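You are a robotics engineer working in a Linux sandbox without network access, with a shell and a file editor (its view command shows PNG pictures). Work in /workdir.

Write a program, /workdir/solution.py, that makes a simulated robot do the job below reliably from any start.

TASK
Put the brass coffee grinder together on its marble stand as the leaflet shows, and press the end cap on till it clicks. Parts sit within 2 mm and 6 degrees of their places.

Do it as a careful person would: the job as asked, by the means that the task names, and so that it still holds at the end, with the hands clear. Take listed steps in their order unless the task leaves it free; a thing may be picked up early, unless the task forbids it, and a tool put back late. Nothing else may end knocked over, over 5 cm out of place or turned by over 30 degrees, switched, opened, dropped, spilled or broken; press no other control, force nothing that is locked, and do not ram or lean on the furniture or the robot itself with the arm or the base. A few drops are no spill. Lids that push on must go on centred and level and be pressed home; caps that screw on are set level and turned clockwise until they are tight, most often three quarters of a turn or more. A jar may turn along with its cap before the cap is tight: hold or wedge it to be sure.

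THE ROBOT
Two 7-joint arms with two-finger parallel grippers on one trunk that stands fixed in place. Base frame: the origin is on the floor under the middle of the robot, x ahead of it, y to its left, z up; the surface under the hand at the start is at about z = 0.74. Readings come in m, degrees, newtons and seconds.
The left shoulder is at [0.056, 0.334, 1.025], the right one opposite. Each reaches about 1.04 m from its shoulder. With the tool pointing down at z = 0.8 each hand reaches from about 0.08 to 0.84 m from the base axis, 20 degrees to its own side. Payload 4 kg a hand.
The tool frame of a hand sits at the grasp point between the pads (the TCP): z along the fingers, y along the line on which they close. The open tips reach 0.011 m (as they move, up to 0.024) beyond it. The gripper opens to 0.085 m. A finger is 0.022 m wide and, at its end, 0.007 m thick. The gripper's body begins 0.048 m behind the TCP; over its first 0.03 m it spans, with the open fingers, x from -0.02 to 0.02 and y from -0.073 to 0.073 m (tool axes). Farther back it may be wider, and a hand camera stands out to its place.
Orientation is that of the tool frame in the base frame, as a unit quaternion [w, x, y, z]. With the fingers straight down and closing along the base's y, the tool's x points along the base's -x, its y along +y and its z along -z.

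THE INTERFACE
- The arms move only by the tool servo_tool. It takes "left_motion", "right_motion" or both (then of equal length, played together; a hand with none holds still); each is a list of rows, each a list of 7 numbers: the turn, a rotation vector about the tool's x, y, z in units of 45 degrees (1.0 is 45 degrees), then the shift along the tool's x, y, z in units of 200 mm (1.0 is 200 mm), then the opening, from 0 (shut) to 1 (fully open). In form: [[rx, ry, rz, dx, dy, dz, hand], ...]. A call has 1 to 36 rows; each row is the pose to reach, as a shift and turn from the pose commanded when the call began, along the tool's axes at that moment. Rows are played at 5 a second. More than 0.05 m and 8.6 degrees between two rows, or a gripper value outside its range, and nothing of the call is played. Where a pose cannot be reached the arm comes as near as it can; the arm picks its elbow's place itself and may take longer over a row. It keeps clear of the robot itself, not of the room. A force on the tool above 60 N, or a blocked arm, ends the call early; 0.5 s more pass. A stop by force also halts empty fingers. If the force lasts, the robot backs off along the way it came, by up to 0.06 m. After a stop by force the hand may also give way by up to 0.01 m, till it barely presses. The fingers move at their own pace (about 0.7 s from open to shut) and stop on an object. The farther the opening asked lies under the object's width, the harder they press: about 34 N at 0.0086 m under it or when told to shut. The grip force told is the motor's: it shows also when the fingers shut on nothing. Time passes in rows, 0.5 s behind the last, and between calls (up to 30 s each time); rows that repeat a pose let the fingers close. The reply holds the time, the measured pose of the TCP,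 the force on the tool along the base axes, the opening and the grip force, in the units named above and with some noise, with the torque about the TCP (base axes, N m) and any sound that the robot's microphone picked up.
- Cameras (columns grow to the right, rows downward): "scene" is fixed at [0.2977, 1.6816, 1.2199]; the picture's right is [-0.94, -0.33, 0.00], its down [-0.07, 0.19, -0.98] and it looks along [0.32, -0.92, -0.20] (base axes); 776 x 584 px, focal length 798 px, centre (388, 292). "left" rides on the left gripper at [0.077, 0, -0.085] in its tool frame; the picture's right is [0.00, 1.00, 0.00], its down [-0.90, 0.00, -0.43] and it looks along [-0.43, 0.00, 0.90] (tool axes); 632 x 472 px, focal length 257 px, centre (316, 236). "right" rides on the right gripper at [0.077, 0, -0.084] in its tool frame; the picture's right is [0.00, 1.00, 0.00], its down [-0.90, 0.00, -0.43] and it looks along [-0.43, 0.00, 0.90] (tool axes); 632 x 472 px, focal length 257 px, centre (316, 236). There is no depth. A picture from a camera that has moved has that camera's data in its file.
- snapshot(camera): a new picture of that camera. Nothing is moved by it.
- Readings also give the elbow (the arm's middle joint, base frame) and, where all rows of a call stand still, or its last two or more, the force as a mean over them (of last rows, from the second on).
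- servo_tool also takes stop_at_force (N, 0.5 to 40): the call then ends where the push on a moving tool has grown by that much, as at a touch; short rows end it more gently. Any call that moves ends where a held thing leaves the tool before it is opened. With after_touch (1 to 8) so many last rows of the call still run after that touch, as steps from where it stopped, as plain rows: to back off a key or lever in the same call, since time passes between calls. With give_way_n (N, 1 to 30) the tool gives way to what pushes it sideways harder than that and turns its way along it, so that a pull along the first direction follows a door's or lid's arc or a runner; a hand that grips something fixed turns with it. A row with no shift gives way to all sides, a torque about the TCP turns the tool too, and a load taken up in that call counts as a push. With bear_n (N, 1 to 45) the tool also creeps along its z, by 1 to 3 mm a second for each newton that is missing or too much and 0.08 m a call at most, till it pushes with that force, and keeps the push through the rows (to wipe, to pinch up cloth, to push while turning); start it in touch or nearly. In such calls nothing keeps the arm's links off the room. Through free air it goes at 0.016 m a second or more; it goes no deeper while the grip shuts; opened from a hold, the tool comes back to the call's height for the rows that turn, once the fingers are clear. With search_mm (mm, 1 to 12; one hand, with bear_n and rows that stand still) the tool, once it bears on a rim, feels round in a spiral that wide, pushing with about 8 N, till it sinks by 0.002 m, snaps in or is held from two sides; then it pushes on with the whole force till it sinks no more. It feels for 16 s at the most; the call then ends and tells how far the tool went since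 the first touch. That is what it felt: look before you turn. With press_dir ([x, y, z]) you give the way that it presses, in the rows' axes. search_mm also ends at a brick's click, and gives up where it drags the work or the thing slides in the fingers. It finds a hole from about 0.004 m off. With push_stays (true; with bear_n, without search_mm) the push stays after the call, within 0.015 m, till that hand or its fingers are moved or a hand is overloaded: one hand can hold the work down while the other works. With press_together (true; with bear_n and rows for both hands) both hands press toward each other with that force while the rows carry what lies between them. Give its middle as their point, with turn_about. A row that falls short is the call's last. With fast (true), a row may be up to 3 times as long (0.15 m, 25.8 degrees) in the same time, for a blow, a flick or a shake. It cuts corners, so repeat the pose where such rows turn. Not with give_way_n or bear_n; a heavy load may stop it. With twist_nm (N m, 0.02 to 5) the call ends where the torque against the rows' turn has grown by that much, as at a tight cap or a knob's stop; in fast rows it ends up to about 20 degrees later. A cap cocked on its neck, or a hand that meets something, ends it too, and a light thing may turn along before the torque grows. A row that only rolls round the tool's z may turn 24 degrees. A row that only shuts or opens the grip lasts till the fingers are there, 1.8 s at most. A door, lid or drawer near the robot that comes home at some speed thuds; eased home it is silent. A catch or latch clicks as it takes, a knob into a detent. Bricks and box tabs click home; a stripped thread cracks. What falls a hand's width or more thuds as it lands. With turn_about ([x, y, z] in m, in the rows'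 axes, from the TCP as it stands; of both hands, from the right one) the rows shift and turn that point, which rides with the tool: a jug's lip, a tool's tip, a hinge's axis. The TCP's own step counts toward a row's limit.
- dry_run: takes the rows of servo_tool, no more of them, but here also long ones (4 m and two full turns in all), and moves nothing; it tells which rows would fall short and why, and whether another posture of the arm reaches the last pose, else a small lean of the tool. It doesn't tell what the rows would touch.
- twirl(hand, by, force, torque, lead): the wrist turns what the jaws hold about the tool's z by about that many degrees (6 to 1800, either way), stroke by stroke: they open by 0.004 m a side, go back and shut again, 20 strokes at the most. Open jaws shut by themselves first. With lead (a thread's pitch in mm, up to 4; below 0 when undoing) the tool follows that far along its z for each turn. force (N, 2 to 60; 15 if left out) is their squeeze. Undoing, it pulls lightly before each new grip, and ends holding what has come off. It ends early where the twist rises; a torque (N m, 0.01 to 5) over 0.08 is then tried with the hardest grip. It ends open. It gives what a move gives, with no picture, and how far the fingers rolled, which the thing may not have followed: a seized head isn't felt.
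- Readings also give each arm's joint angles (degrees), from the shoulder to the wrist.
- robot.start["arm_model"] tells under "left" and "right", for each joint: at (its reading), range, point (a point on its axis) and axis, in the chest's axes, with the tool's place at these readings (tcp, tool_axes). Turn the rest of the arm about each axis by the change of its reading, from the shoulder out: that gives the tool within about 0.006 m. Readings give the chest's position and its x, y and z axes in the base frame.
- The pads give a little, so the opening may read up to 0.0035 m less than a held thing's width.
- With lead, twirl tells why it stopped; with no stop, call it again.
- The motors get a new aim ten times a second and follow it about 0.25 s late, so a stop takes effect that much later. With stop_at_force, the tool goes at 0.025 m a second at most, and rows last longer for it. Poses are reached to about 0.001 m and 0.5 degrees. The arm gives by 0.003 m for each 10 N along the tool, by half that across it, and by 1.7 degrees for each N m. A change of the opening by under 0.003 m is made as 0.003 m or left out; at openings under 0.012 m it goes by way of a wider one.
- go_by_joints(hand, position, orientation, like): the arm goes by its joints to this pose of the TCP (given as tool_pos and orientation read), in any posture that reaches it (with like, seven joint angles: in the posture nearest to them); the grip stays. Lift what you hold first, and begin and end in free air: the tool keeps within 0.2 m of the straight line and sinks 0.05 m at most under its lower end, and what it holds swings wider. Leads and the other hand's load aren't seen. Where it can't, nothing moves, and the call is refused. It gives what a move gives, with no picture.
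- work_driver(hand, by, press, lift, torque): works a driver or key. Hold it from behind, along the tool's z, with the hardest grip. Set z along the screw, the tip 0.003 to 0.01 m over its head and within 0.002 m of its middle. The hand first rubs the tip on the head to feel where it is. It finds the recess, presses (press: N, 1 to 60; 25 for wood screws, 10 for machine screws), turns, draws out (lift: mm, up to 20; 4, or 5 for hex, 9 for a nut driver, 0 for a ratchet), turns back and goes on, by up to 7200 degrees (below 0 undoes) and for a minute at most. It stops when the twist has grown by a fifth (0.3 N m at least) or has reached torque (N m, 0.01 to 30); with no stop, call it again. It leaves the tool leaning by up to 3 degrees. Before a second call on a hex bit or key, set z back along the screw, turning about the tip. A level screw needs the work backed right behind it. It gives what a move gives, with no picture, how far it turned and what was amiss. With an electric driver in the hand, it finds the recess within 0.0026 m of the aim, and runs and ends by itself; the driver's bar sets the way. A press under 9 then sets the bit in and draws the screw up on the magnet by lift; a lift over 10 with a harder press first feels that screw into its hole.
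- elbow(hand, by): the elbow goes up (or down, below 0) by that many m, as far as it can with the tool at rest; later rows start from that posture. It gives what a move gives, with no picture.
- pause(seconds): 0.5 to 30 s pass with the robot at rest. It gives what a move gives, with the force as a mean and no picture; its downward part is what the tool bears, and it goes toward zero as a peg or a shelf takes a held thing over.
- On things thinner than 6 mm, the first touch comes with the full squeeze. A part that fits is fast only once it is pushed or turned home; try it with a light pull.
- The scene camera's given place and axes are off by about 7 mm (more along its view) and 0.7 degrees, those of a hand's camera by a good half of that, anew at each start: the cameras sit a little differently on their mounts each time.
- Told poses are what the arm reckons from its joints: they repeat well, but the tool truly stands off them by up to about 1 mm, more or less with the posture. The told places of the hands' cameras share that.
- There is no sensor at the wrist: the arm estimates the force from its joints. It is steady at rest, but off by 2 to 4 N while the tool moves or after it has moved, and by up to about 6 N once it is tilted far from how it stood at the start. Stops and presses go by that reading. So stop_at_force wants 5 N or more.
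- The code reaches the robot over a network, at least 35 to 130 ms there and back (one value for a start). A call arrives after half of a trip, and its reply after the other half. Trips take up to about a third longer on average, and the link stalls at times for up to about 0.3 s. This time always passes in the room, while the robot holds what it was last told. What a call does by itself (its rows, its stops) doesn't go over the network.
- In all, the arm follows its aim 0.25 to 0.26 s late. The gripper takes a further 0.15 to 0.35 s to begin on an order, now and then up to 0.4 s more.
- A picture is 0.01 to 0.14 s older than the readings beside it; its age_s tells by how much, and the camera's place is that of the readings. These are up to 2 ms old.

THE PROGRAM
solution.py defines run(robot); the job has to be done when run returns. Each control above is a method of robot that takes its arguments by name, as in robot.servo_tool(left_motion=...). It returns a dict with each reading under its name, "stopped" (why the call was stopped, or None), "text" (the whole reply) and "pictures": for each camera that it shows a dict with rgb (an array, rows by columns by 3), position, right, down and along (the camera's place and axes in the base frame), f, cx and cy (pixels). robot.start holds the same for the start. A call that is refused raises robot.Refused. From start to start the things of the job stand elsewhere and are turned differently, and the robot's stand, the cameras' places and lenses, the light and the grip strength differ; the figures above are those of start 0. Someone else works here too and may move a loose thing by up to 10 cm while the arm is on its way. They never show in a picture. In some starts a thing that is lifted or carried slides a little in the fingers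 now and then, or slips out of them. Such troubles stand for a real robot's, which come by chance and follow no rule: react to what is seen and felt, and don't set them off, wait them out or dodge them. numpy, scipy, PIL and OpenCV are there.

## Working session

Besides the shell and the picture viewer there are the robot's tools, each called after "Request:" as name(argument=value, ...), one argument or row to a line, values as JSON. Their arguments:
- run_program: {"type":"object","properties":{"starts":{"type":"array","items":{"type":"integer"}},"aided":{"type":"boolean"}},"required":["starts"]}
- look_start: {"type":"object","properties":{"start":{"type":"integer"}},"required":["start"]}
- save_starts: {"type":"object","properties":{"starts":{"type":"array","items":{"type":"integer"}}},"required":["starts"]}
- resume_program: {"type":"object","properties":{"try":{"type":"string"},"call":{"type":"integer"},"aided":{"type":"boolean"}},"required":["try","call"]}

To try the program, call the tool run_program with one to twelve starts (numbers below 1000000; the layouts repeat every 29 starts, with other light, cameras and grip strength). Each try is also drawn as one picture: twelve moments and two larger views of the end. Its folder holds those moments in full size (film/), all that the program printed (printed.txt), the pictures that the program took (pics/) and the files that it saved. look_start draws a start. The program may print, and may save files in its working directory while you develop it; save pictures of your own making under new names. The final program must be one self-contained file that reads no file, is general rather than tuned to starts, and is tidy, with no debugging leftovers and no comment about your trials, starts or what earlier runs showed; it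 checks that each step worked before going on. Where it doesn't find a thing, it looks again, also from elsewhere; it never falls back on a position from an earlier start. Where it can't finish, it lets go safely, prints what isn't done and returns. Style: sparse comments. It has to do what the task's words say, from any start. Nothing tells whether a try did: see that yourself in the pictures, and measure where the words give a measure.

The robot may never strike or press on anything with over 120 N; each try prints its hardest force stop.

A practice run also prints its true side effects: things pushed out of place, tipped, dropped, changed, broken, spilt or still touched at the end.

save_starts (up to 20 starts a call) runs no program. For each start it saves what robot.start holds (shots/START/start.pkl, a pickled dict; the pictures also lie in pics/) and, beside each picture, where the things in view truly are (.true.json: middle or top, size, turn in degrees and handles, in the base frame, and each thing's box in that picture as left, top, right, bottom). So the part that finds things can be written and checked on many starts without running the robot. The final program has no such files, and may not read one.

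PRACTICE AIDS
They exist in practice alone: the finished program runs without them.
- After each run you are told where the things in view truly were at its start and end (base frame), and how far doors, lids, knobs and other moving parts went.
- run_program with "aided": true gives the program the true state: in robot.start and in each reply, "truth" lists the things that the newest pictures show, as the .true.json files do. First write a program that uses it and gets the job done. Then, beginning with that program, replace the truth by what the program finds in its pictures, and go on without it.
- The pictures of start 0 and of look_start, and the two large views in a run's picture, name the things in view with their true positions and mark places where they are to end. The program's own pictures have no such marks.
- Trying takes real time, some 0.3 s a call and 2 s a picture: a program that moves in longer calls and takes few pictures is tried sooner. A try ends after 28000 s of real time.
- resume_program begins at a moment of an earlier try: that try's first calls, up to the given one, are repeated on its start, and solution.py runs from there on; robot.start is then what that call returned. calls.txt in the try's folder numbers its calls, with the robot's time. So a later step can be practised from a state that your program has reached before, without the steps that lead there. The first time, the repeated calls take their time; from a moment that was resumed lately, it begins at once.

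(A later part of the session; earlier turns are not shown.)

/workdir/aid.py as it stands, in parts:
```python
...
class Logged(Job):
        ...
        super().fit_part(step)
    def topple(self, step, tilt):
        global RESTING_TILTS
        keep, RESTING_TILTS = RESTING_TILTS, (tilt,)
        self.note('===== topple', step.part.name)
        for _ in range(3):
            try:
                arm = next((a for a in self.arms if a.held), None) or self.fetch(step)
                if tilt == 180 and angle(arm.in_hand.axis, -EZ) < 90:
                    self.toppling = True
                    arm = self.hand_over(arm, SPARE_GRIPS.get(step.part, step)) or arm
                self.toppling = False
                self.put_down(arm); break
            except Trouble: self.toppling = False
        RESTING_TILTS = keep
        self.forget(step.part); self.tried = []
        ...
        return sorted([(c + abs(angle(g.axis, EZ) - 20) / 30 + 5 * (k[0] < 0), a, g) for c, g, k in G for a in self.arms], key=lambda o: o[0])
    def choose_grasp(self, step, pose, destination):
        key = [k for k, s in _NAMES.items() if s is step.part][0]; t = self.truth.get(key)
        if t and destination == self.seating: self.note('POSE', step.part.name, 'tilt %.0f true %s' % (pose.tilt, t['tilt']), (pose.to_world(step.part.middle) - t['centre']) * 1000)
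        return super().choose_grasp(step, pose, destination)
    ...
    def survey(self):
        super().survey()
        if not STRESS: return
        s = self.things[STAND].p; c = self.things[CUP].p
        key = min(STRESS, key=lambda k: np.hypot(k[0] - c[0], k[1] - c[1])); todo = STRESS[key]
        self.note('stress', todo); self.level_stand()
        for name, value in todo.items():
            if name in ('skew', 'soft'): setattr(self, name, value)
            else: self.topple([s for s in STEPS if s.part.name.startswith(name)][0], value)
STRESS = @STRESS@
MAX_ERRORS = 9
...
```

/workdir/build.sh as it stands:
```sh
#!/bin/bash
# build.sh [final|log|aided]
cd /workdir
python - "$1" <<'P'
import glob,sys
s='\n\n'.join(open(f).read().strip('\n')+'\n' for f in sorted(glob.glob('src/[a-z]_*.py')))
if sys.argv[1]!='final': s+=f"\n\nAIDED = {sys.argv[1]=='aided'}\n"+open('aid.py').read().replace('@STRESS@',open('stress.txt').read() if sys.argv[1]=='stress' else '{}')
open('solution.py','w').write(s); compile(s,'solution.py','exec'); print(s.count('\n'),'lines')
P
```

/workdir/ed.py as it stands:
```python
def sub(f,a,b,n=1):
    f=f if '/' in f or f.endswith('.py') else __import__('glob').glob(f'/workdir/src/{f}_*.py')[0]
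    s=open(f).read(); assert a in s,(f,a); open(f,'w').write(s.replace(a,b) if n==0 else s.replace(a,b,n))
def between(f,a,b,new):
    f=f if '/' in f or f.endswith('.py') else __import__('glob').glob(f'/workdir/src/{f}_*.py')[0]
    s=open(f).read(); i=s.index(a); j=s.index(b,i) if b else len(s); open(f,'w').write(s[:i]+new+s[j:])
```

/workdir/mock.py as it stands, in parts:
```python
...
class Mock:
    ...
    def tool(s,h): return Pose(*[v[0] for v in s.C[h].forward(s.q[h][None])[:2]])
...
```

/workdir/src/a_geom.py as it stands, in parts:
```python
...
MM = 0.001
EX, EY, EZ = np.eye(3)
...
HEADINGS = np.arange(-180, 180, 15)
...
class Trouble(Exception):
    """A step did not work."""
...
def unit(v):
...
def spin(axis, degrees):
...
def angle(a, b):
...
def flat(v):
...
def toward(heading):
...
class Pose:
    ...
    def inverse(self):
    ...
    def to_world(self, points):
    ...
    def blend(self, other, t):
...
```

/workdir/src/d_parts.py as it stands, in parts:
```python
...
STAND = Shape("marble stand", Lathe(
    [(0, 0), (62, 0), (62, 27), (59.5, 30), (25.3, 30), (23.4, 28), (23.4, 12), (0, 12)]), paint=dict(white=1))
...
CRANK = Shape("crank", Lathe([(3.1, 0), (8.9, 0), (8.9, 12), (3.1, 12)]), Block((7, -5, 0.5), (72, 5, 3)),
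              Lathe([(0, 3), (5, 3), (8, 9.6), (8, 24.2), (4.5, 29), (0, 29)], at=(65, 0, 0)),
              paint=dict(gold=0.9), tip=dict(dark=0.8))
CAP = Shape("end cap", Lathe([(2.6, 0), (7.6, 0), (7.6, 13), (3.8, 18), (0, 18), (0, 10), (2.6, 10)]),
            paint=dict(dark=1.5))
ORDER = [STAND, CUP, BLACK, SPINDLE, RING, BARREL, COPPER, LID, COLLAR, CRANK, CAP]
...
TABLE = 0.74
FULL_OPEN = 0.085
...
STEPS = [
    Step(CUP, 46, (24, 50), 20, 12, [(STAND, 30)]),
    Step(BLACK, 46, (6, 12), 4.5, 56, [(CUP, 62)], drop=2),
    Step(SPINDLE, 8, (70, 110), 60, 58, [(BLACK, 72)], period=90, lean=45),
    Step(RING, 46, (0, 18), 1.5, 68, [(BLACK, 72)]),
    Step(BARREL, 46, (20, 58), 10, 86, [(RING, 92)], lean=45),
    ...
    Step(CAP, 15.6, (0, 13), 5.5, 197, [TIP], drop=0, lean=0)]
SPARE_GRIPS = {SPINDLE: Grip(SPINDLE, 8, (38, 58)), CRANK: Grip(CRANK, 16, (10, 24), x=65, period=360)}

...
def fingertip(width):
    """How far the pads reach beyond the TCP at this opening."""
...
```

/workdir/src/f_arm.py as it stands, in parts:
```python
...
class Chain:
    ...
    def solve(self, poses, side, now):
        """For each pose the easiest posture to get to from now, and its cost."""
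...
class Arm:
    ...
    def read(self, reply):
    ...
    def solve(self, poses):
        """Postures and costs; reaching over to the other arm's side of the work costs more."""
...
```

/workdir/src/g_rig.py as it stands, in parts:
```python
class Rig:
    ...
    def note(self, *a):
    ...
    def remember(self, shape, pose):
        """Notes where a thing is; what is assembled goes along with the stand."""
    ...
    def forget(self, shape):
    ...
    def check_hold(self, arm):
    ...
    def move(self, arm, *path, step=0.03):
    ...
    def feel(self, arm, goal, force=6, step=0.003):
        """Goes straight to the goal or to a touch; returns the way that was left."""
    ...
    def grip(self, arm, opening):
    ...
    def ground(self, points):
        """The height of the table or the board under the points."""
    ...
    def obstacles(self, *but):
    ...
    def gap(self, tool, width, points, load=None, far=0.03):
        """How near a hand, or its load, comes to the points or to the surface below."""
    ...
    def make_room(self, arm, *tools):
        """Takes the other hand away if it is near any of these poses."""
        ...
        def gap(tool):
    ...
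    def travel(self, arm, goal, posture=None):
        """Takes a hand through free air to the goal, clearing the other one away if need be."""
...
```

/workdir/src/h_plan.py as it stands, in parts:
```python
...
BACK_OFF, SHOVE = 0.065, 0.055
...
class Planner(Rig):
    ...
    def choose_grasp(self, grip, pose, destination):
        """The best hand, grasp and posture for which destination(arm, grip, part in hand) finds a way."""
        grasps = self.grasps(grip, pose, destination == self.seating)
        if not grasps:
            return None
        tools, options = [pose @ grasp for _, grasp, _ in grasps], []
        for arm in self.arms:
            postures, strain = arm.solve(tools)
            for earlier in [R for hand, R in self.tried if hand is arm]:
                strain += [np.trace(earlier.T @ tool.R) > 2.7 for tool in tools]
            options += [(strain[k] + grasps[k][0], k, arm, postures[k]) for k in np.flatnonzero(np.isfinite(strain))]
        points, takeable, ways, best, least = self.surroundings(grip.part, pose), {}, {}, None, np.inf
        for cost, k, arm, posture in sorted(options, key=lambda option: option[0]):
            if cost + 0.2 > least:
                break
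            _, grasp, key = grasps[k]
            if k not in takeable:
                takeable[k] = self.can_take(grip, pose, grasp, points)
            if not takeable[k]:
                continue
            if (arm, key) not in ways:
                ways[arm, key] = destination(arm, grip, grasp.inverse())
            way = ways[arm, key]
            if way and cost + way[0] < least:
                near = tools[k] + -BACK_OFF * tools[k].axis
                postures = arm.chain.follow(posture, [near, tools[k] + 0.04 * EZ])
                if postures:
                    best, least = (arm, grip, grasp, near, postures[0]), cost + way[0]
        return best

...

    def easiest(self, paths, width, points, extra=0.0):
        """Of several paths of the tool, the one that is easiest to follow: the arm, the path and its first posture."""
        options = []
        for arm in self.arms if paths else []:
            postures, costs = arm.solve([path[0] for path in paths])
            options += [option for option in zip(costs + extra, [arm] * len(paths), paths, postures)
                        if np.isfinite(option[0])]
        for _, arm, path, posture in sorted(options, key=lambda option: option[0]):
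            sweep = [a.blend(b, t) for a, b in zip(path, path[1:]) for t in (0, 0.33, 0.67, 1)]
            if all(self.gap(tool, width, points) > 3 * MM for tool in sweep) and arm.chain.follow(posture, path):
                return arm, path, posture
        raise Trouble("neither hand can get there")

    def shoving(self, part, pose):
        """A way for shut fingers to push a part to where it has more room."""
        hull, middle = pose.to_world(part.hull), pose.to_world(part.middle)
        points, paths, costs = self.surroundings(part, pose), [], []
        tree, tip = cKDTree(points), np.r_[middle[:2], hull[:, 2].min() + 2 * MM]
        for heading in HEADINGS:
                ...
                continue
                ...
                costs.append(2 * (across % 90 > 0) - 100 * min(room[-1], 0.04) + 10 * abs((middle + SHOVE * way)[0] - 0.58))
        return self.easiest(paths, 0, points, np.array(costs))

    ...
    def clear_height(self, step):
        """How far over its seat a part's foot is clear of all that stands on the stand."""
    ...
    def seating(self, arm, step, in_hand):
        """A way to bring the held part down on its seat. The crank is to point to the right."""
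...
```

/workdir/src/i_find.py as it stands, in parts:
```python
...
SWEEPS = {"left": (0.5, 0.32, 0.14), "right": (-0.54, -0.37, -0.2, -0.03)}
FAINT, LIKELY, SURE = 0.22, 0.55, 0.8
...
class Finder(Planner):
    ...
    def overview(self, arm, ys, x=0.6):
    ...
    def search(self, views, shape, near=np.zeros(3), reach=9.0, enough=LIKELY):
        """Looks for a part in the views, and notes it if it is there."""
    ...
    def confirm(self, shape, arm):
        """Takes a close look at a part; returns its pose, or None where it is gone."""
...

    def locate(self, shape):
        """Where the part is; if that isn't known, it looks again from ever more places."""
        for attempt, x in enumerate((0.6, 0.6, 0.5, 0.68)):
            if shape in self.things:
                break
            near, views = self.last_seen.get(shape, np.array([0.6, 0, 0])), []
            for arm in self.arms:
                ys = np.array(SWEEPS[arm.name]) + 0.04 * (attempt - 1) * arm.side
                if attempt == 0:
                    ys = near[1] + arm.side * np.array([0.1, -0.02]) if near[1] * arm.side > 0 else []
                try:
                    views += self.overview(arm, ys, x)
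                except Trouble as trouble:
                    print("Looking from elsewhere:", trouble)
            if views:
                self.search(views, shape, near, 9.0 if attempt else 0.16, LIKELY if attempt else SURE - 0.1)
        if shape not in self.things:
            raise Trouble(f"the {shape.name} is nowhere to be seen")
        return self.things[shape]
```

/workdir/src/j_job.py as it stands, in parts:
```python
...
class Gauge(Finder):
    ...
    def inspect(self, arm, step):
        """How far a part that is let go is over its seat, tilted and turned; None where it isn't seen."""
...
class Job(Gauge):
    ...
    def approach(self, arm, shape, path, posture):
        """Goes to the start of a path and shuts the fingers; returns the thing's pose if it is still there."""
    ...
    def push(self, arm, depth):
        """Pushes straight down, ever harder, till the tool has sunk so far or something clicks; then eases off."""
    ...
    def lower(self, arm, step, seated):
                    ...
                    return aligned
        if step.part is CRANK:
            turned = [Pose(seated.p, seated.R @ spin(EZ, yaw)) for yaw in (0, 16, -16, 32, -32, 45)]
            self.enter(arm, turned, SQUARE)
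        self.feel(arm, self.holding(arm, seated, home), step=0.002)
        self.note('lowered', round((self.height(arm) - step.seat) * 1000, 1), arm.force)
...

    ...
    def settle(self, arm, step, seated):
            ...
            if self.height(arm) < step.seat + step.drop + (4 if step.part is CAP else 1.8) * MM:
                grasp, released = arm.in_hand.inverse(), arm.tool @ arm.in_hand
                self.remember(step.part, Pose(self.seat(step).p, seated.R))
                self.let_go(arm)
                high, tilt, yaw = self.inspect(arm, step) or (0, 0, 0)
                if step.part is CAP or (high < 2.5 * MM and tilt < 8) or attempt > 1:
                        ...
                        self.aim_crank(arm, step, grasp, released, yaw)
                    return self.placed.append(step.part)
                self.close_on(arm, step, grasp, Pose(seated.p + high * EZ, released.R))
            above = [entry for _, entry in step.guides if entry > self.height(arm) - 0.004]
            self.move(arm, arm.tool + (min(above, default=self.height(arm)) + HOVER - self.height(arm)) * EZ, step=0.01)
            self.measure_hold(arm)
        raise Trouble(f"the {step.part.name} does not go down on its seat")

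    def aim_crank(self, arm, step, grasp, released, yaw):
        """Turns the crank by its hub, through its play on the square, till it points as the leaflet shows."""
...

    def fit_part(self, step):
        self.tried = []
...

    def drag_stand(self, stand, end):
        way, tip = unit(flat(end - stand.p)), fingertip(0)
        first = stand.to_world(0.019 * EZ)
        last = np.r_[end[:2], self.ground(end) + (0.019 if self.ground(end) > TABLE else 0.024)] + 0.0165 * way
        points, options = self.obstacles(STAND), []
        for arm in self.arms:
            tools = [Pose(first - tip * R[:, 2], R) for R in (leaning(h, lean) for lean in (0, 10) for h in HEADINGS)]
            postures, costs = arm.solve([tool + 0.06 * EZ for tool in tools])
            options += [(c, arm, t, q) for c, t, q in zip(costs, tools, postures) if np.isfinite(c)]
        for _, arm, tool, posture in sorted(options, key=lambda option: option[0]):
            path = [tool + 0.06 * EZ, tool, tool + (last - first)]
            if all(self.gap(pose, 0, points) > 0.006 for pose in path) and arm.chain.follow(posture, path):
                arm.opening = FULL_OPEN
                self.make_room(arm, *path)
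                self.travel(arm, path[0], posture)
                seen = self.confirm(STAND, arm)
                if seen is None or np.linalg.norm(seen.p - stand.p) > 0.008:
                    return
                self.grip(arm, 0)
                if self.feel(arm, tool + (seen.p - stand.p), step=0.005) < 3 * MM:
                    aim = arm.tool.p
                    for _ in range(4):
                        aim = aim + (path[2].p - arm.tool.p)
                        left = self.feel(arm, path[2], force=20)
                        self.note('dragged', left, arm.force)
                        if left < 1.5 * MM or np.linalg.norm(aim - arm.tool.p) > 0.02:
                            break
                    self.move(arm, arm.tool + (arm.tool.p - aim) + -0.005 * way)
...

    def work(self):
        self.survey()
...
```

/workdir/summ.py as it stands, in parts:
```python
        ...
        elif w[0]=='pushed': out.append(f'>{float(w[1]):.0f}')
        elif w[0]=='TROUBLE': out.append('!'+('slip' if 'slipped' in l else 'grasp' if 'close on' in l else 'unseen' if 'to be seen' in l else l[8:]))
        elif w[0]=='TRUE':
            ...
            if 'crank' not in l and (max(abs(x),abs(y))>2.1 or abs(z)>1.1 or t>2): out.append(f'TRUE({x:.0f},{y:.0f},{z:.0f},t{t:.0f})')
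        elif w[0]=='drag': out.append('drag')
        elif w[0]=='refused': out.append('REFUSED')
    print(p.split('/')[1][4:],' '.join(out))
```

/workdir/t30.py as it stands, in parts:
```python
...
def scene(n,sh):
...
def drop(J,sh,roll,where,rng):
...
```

```bash
cd /workdir && cat > t31.py <<'P'
from t30 import *
for name,roll,where,k in [('red',0,'top',1),('red',0,'side',1),('red',0,'side',2),('end',90,'other',1)]:
    sh=[s for s in ORDER if s.name.startswith(name)][0]
    n=(1,5,15,18,20,23,0,3)[k%8]; J,step=scene(n,sh); q=drop(J,sh,roll,where,np.random.default_rng(k)); J.things[sh]=q
    print(name,where,k,q.p,'rel stand',(q.p-J.things[STAND].p)*1000)
    def easiest(paths,width,points,extra):
        g=np.array([[min(J.gap(a.blend(b,t),0,points) for t in (0,.33,.67,1)) for a,b in zip(p,p[1:])] for p in paths]).reshape(-1,3)
        ok=[np.isfinite(a.solve([p[0] for p in paths])[1]) for a in J.arms] if paths else []
        print('  paths',len(paths),'gap ok',(g.min(1)>0.003).sum(),'reach',[(o&(g.min(1)>0.003)).sum() for o in ok])
        o=np.flatnonzero(ok[0]|ok[1]); o=o[np.argsort(-g[o].min(1))[:4]]
        for i in o: print('   ',g[i]*1000,'axis',paths[i][1].axis,'way',unit(paths[i][2].p-paths[i][1].p))
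    J.easiest=easiest; J.shoving(sh,q)
P
OMP_NUM_THREADS=1 python t31.py
```

```text
red top 1 [0.64 0.04 0.78] rel stand [ 34.27 -11.02  30.  ]
  paths 360 gap ok 8 reach [np.int64(0), np.int64(0)]
    [0.18 0.05 5.  ] axis [-0.3   0.3  -0.91] way [0.71 0.71 0.  ]
    [-0.19 -0.19  5.  ] axis [-0.2   0.74 -0.64] way [-0.5  -0.87  0.  ]
    [ 4.99 -0.58 -0.58] axis [-0.2   0.74 -0.64] way [0.5  0.87 0.  ]
    [-0.93 -0.93  5.  ] axis [-0.38  0.66 -0.64] way [0.87 0.5  0.  ]
red side 1 [0.68 0.02 0.75] rel stand [ 72.35 -23.27   0.  ]
  paths 336 gap ok 9 reach [np.int64(0), np.int64(0)]
    [5. 2. 5.] axis [-0.21  0.37 -0.91] way [0.26 0.97 0.  ]
    [3.02 0.91 5.  ] axis [ 0.  0. -1.] way [-0.26 -0.97  0.  ]
    [3.02 0.91 5.  ] axis [ 0.  0. -1.] way [-0.26 -0.97  0.  ]
    [4.97 0.91 4.16] axis [ 0.  0. -1.] way [0.26 0.97 0.  ]
red side 2 [0.5  0.03 0.74] rel stand [-24.3   77.27 -12.  ]
  paths 576 gap ok 0 reach [np.int64(0), np.int64(0)]
    [-3.31 -3.31  5.  ] axis [ 0.41 -0.11 -0.91] way [-0.87 -0.5   0.  ]
    [-7. -7. -2.] axis [ 0.  0. -1.] way [-1. -0.  0.]
    [-7. -7.  5.] axis [-0.3  -0.3  -0.91] way [-1. -0.  0.]
    [-7. -7. -2.] axis [ 0.  0. -1.] way [-1. -0.  0.]
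end other 1 [ 0.75 -0.15  0.76] rel stand [ 141.27 -199.86    7.56]
  paths 360 gap ok 21 reach [np.int64(0), np.int64(0)]
    [5.   2.02 5.  ] axis [ 0.  0. -1.] way [0.26 0.97 0.  ]
    [5.   2.02 5.  ] axis [ 0.  0. -1.] way [0.26 0.97 0.  ]
    [3.53 1.5  3.53] axis [ 0.    0.77 -0.64] way [0.71 0.71 0.  ]
    [5.   1.41 5.  ] axis [ 0.  0. -1.] way [0.5  0.87 0.  ]
```

```bash
cd /workdir && python - <<'P'
from ed import *
sub('h','def easiest(self, paths, width, points, extra=0.0):','def easiest(self, paths, width, points, extra=0.0, margin=0.005):')
sub('h','self.gap(tool, width, points) > 3 * MM for tool in sweep','self.gap(tool, width, points) > margin for tool in sweep')
sub('h','return self.easiest(paths, 0, points, np.array(costs))','return self.easiest(paths, 0, points, np.array(costs), 1.5 * MM)')
between('j','    def drag_stand(','    def work(','''    def drag_stand(self, stand, end):
        way, tip = unit(flat(end - stand.p)), fingertip(0)
        first = stand.to_world(0.019 * EZ)
        last = np.r_[end[:2], self.ground(end) + (0.019 if self.ground(end) > TABLE else 0.024)] + 0.0165 * way
        tools = [Pose(first - tip * R[:, 2], R) for R in (leaning(h, lean) for lean in (0, 10) for h in HEADINGS)]
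        paths = [[tool + 0.06 * EZ, tool, tool + (last - first)] for tool in tools]
        points = self.obstacles(STAND)
        self.forget(STAND)
        arm, path, posture = self.easiest(paths, 0, points)
        self.remember(STAND, stand)
        seen = self.approach(arm, STAND, path, posture)
        if seen and self.feel(arm, path[1] + (seen.p - stand.p), step=0.005) < 3 * MM:
            aim = arm.tool.p
            for _ in range(4):
                aim = aim + (path[2].p - arm.tool.p)
                left = self.feel(arm, path[2], force=20)
                self.note('dragged', left, arm.force)
                if left < 1.5 * MM or np.linalg.norm(aim - arm.tool.p) > 0.02:
                    break
            self.move(arm, arm.tool + (arm.tool.p - aim) + -0.005 * way)
            self.remember(STAND, Pose(np.r_[end[:2], self.ground(end)]))
        if seen:
            self.move(arm, arm.tool + 0.07 * EZ)
            self.grip(arm, FULL_OPEN)
            self.confirm(STAND, arm)

''')
between('j','    def aim_crank(','    def fit_part(','''    def aim_crank(self, arm):
        """Where the crank points amiss, leads its knob round between loose fingers."""
        knob, loose = SPARE_GRIPS[CRANK], 0.003
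        for _ in range(4):
            _, _, yaw = self.inspect(arm, CRANK_STEP) or (0, 0, 0)
            if abs(yaw) < 3:
                return
            seated = self.things[CRANK]
            poses = [Pose(seated.p, spin(EZ, t) @ seated.R) for t in np.linspace(yaw, -np.sign(yaw), 4)]
            grasps = [Pose(knob.at + 0.012 * EZ - fingertip(knob.width) * R[:, 2], R)
                      for R in (leaning(heading, lean) for heading in (0, 180) for lean in (0, 25, 50))]
            paths = [[poses[0] @ (grasp + -BACK_OFF * grasp.axis)] + [pose @ grasp for pose in poses] for grasp in grasps]
            arm, path, posture = self.easiest(paths, knob.wide, self.obstacles(CRANK))
            self.note('aim', arm.name, yaw, round(angle(path[0].axis, -EZ)))
            arm.opening = knob.wide
            self.make_room(arm, *path)
            self.travel(arm, path[0], posture)
            if self.feel(arm, path[1], step=0.005) < 3 * MM:
                self.grip(arm, knob.width + loose)
                self.move(arm, *path[2:], step=0.003)
                self.grip(arm, knob.wide)
            self.move(arm, arm.tool + -BACK_OFF * arm.tool.axis, step=0.02)
        print("The crank may still point amiss.")

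    def press_cap(self):
        """Presses on the cap with shut fingertips."""
        top = self.things[CAP].to_world((CAP.height + fingertip(0)) * EZ)
        paths = [[Pose(top + rise * EZ, leaning(heading, 0)) for rise in (0.04, 0.015)] for heading in HEADINGS]
        arm, path, posture = self.easiest(paths, 0, self.obstacles())
        arm.opening = 0
        self.make_room(arm, *path)
        self.travel(arm, path[0], posture)
        self.feel(arm, Pose(top, path[0].R))
        self.push(arm, arm.tool.p[2] - top[2] + 2.5 * MM)
        self.move(arm, path[0])

''')
sub('j','''                grasp, released = arm.in_hand.inverse(), arm.tool @ arm.in_hand
''','''                grasp, released = arm.in_hand.inverse(), arm.tool @ arm.in_hand
''')
sub('j','''                    if step.part is CRANK:
                        self.aim_crank(arm, step, grasp, released, yaw)
                    return self.placed.append(step.part)
''','''                    self.placed.append(step.part)
                    if step.part in (CRANK, CAP):
                        self.aim_crank(arm)
                    return
''')
sub('j','high, tilt, yaw = self.inspect(arm, step) or (0, 0, 0)','high, tilt, _ = self.inspect(arm, step) or (0, 0, 0)')
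sub('j','''        for arm in self.arms:
            if not self.clicked:
                self.press_cap(arm)
''','''        for _ in range(2):
            if not self.clicked:
                self.press_cap()
''')
sub('d','''SPARE_GRIPS =''','''CRANK_STEP = STEPS[-2]
SPARE_GRIPS =''')
between('i','    def locate(',None,'''    def locate(self, shape):
        """Where the part is; if that isn't known, it looks again from ever more places."""
        near, views = self.last_seen.get(shape, np.array([0.6, 0, 0])), []
        for attempt, (x, enough) in enumerate(((np.clip(near[0], 0.5, 0.65), 0.7), (0.6, 0.7), (0.46, 0.65), (0.68, LIKELY))):
            if shape in self.things:
                break
            for arm in self.arms:
                ys = np.array(SWEEPS[arm.name]) + 0.04 * (attempt - 1) * arm.side
                if attempt == 0:
                    ys = near[1] + arm.side * np.array([0.1, -0.02]) if near[1] * arm.side > 0 else []
                try:
                    views += self.overview(arm, ys, x)
                except Trouble as trouble:
                    print("Looking from elsewhere:", trouble)
            if views:
                self.search(views, shape, near, 9.0 if attempt else 0.16, enough)
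        if shape not in self.things:
            raise Trouble(f"the {shape.name} is nowhere to be seen")
        return self.things[shape]
''')
P
sed -n 1,112p src/a_geom.py | sed -n 82,112p; cat src/e_fit.py | sed -n 1,170p
```

```text
class Pose:
    def __init__(self, p=(0, 0, 0), R=np.eye(3)):
        self.p, self.R = np.array(p, float), np.array(R, float)

    def __matmul__(self, other):
        return Pose(self.to_world(other.p), self.R @ other.R)

    def __add__(self, shift):
        return Pose(self.p + shift, self.R)

    def inverse(self):
        return Pose(-self.p @ self.R, self.R.T)

    def to_world(self, points):
        return points @ self.R.T + self.p

    def to_local(self, points):
        return (points - self.p) @ self.R

    def blend(self, other, t):
        return Pose(self.p + t * (other.p - self.p), self.R @ turn(t * rotvec(self.R.T @ other.R)))

    @property
    def axis(self):
        return self.R[:, 2]

    @property
    def tilt(self):
        return angle(self.axis, EZ)


def calibrate(views):
    """The camera's true place on its hand, from pictures of the open fingers."""
    t = np.linspace(0, 1, 10)[:, None]
    edges = np.vstack([FINGER_EDGES, FINGER_EDGES * [1, -1, 1]])
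    points = np.vstack([a + t * (b - a) for a, b in edges])
    ahead = points + np.repeat(unit(edges[:, 1] - edges[:, 0]), len(t), 0) * 1e-4
    spread = np.r_[4 * MM * np.ones(3), np.radians([0.3, 0.3, 0.3])]

    def mount(x):
        return MOUNT @ Pose(MOUNT.R.T @ (x * spread)[:3], turn((x * spread)[3:]))

    def project(x, p):
        d = mount(x).to_local(p)
        return d[..., :2] / d[..., 2:] * views[0].f + views[0].centre

    x = np.zeros(6)
    shifts = np.array(list(itertools.product(*[np.arange(-12, 12.1, 1.25)] * 2, range(-14, 15, 2)))) * MM
    normals = normals_of(project(x, points), project(x, ahead))
    uv = project(x, points[::2] - shifts[:, None])
    x[:3] = shifts[sum(v.edge_strength(uv, normals[::2], 2).mean(1) for v in views).argmax()] / spread[:3]
    for reach in (5, 3, 2, 2, 1.5, 1.5):
        uv = project(x, points)
        normals = normals_of(uv, project(x, ahead))
        J = np.stack([((project(x + 1e-3 * e, points) - uv) * normals).sum(1) * 1e3 for e in np.eye(6)], 1)
        offsets, strength = np.hstack([v.nearest_edges(uv, normals, reach) for v in views])
        weights = strength * np.tile(views[0].frames(uv), len(views))
        x = x + robust_step(np.tile(J, (len(views), 1)), offsets, weights, reach / 5, -x)
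    return mount(x)


def in_sight(view, points, others=()):
    """Which points lie in the picture with no hand or other thing before them."""
    uv = view.project(points)
    seen = view.frames(uv) & (view.camera.to_local(points)[:, 2] > 0.02)
    u, v = np.rint(uv[seen]).astype(int).T
    seen[seen] = np.linalg.norm(points[seen] - view.camera.p, axis=1) < view.hand_range[v, u]
    for shape, pose in others:
        seen[seen] = ~shape.hides(pose.to_local(points[seen]), pose.to_local(view.camera.p))
    return seen


def visible_outline(view, shape, pose, others=(), spacing=1.5):
    """World points, picture normals and weights of a part's outline."""
    eye = pose.to_local(view.camera.p)
    out = shape.outline(eye, spacing * np.linalg.norm(eye - shape.middle) / view.f)
    points, tangents = pose.to_world(out[:, :3]), out[:, 3:6] @ pose.R.T
    seen = in_sight(view, points, [other for other in others if other[0] is not shape])
    points, tangents = points[seen], tangents[seen]
    uv, ahead = view.project(points), view.project(points + 1e-4 * tangents)
    length = np.linalg.norm(ahead - uv, axis=1) * np.linalg.norm(points - view.camera.p, axis=1) / (1e-4 * view.f)
    return points, normals_of(uv, ahead), out[seen, 6] * np.minimum(length, 1)


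def freedom(shift, tilt, yaw=0.0, axes=np.eye(3)):
    """The motions a fit may use, one spread each: shifts (mm) and turns (degrees) along the axes."""
    spreads = np.r_[np.ones(3) * shift * MM, np.radians(np.r_[np.ones(2) * tilt, yaw])]
    return (np.kron(np.eye(2), axes.T) * spreads[:, None])[spreads > 0]


def moved(pose, twist, pivot):
    R = turn(twist[3:])
    return Pose(pivot + R @ (pose.p - pivot) + twist[:3], R @ pose.R)


def support(views, shape, pose, others=()):
    """The share of the outline that lies on edges, for each view that shows enough of it."""
    shares = []
    for view in views:
        points, normals, weights = visible_outline(view, shape, pose, others)
        if weights.sum() > 8:
            offsets, strength = view.nearest_edges(view.project(points), normals, 1.5)
            shares.append(np.average(strength * np.exp(-(offsets / 1.2) ** 2), weights=weights))
    return shares


def fit(views, shape, pose, free, others=(), reaches=(4, 3, 2, 1.5), pivot=None, prior=None):
    """Pulls a part's outline onto the edges in the views; returns its pose."""
    pivot, prior = shape.middle if pivot is None else pivot, prior or pose
    off = np.r_[pose.to_world(pivot) - prior.to_world(pivot), rotvec(pose.R @ prior.R.T)]
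    x = np.linalg.lstsq(free.T, off, rcond=None)[0]
    for reach in reaches:
        centre, rows = pose.to_world(pivot), []
        for view in views:
            points, normals, weights = visible_outline(view, shape, pose, others)
            if len(points):
                uv = view.project(points)
                motion = free[:, None, :3] + np.cross(free[:, None, 3:], points - centre)
                J = ((view.project(points + 1e-3 * motion) - uv) * normals).sum(-1).T * 1e3
                offsets, strength = view.nearest_edges(uv, normals, reach)
                rows.append(np.c_[J, offsets, weights * strength])
        if not rows:
            break
        rows = np.vstack(rows)
        step = robust_step(rows[:, :-2], rows[:, -2], rows[:, -1], reach / 3, -x)
        x, pose = x + step, moved(pose, step @ free, centre)
    return pose


def slide(views, items, shifts, others=(), blur=1.0):
    """How well the outlines of the (shape, pose) items meet edges at each of the shifts."""
    total, weight = np.zeros(len(shifts)), 1e-6
    for view, (shape, pose) in itertools.product(views, items):
        points, normals, weights = visible_outline(view, shape, pose, others, 2.5)
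        if len(points):
            total += view.edge_strength(view.project(points + shifts[:, None]), normals, blur) @ weights
            weight += weights.sum()
    return total / weight


def sweep(views, points, tangents, shifts, blur):
    """Like slide, for a figure that looks the same from anywhere and shifts of any length."""
    points, total, weight = points + shifts[..., None, :], 0, 3
    for view in views:
        uv = view.project(points)
        seen = sample(view.hand_range, uv) > 8
        normals = normals_of(uv, view.project(points + tangents * MM))
        total, weight = total + (view.edge_strength(uv, normals, blur) * seen).sum(-1), weight + seen.sum(-1)
    return total / weight


def contrast(views, shape, pose, shifts):
    """How much more of the part's colours lies within its silhouette than around it, at each shift."""
    total, weight, middle = np.zeros(len(shifts)), 0.1, pose.to_world(shape.middle)
    for view, (mix, pieces) in itertools.product(views, shape.patches):
        pieces = [view.project(pose.to_world(piece)) for piece in pieces]
        low, high = np.vstack(pieces).min(0), np.vstack(pieces).max(0)
        if (high - low).max() > 600:
            continue
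        cell = min(np.sqrt((high - low).prod()) / 16, 2.5)
        mask = np.zeros(((high - low)[::-1] / cell + 10).astype(int), np.uint8)
        for piece in pieces:
            cv2.fillConvexPoly(mask, cv2.convexHull(np.rint((piece - low) / cell + 4).astype(np.int32)), 1)
        offsets = low - 4 * cell + view.project(middle + shifts)[:, None] - view.project(middle)
        means, shares = [], []
        for region in (mask, cv2.dilate(mask, np.ones((7, 7))) - mask):
            uv = np.argwhere(region)[:, ::-1] * cell
            paint, free = sample(view.paint(mix), offsets + uv[::len(uv) // 150 + 1]).mean(1).T
            means, shares = means + [paint / (free + 1e-3)], shares + [free]
        share = ramp(np.minimum(*shares), 0.3, 1) * (0.3 / np.linalg.norm(middle - view.camera.p)) ** 2
        total, weight = total + share * (means[0] - means[1]), weight + share / len(shape.patches)
    return total / weight


def marking(views, shape, pose):
    """Above zero where the part's wall shows its mark the right way up."""
    if not shape.mark:
        return 0
    (mix, *heights), around, total, weight = shape.mark, toward(np.arange(0, 360, 4)), 0, 1
    rings = pose.to_world(np.array([around * shape.radius + height * MM * EZ for height in heights]))
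    for view in views:
        facing = ramp((unit(view.camera.p - rings[0]) * (around @ pose.R.T)).sum(1), 0.2, 0.6)
        facing *= in_sight(view, rings[0]) & in_sight(view, rings[1])
        strong, weak = sample(view.paint(mix), view.project(rings))[..., 0]
        total, weight = total + facing @ (strong - weak), weight + facing.sum()
    return total / weight


def likeness(views, shape, pose, others=()):
    """How much the pictures show the part at this pose, by edges and colours; near one at best."""
    shares = support(views, shape, pose, others)
    colours = contrast(views, shape, pose, np.zeros((1, 3)))[0]
    return np.sum(shares) / (len(shares) + 0.1) + 0.7 * np.clip(colours, -1 + (shape is SPINDLE), 0.8) + marking(views, shape, pose)


def grid(half, step, axes=np.eye(3)):
    """Shifts within half (mm, for each axis) at the given step (mm)."""
    spans = [np.arange(-int(h / step), int(h / step) + 1) * step for h in half]
    return np.array(list(itertools.product(*spans))) * MM @ axes.T
```

```bash
cd /workdir && python - <<'P'
from ed import *
sub('j','''        points = self.obstacles(STAND)
        self.forget(STAND)
        arm, path, posture = self.easiest(paths, 0, points)
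''','''        self.forget(STAND)  # it goes along, so it is not in the way
        arm, path, posture = self.easiest(paths, 0, self.obstacles())
''')
s=open('aid.py').read()
i=s.index('    def topple('); j=s.index('    def choose_grasp(')
s=s[:i]+'''    skew = 0; soft = False; drops = {}
    def insert(self, arm, step):
        key = next((k for k in self.drops if step.part.name.startswith(k)), None)
        way = key and arm.held is step and self.seating(arm, step, arm.in_hand)
        if way:
            r, b, h = self.drops.pop(key); self.note('DROP', key, r, b, h)
            pose = Pose(self.things[STAND].p + r * MM * toward(b) + (self.clear_height(step) + step.seat + 0.012) * EZ, way[1].R)
            self.travel(arm, pose @ arm.in_hand.inverse())
            for _ in range(30):
                if pose.p[2] > self.things[STAND].p[2] + h * MM and self.gap((pose + -0.01 * EZ) @ arm.in_hand.inverse(), step.wide, self.obstacles(), (step.part, arm.in_hand)) > 0.003: pose = pose + -0.01 * EZ
            self.move(arm, pose @ arm.in_hand.inverse()); self.grip(arm, step.wide); self.grip(arm, 0); self.check_hold(arm)
        super().insert(arm, step)
'''+s[j:]
i=s.index("        self.note('stress', todo)"); j=s.index('STRESS = ')
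s=s[:i]+'''        self.note('stress', todo); self.drops = {}
        for name, value in todo.items():
            if name in ('skew', 'soft'): setattr(self, name, value)
            else: self.drops[name] = value
'''+s[j:]
open('aid.py','w').write(s)
sub('summ.py',"        elif w[0]=='drag'","        elif w[0] in ('shove','aim','DROP','handover'): out.append(w[0])\n        elif w[0]=='drag'")
sub('summ.py',"        elif w[0]=='refused': out.append('REFUSED')\n","")
sub('summ.py',"'unseen' if 'to be seen' in l else l[8:]","'unseen' if 'to be seen' in l else 'ref' if 'refused' in l else l[8:]")
P
export OMP_NUM_THREADS=1; (timeout 500 python mock.py 0 0 0 9 11 14 17 > m1.txt 2>&1 &) ; timeout 500 python mock.py 0 0 19 22 24 7 10 > m2.txt 2>&1; sleep 15; cat m1.txt m2.txt; ./build.sh log
```

```text
0 OK   334s 183c cpu 11 near 0.19 Pl Pr drag-37 cup:l30 blac:r0 spin:l60 burr:l45 barr:l60 Pr Pl copp:l30 lid:l0 red :l0 cran:l0 end :r0 Pl
9 OK   325s 186c cpu 10 near 0.19 Pl Pr drag34 cup:l30 blac:r30 spin:r60 burr:l45 barr:r60 copp:l30 lid:r0 red :l30 cran:l30 end :r0
11 OK   360s 190c cpu 11 near 0.19 Pl Pr drag21 cup:l30 blac:r30^ spin:r60 burr:l45 barr:r60 copp:l30 lid:r0 red :l30 cran:l0 end :r0 Pl
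14 OK   331s 187c cpu 10 near 0.19 Pl Pr drag37 cup:l30 blac:r30 spin:r60 burr:l45 barr:r60 copp:l30 lid:r0 red :l30 cran:l15 end :r0
17 OK   343s 188c cpu 12 near 0.19 Pl Pr drag-39 cup:l30 blac:r30 spin:r60 burr:l45 barr:r60 copp:l30 lid:r0 red :l30 cran:l15 end :r0
19 OK   333s 186c cpu 11 near 0.19 Pl Pr drag-33 cup:l30 blac:r30 spin:r60 burr:l45 barr:r60 copp:l30 lid:r0 red :l30 cran:l30 end :r0
22 OK   341s 187c cpu 11 near 0.19 Pl Pr drag34 cup:l30 blac:r0 spin:r60 burr:l45 barr:r60 copp:l30 lid:r15 red :l30 cran:l15 end :r15
24 OK   336s 186c cpu 11 near 0.19 Pl Pr drag-40 cup:l30 blac:r30 spin:r60 burr:l45 barr:r60 copp:l30 lid:r0 red :l30 cran:l30 end :r0
7 OK   375s 193c cpu 27 near 0.17 Pl Pr cup:l30 blac:r0 spin:l60 Pl burr:l45 barr:r45 copp:l30 lid:r0 red :l45 Pr cran:l*90 H30 end :r0
10 OK   334s 175c cpu 13 near 0.19 Pl Pr cup:l30 blac:l45 spin:l60 burr:l45 barr:l60 Pl copp:l30 lid:r0 red :l30 cran:l0^ end :r0
2077 lines
```

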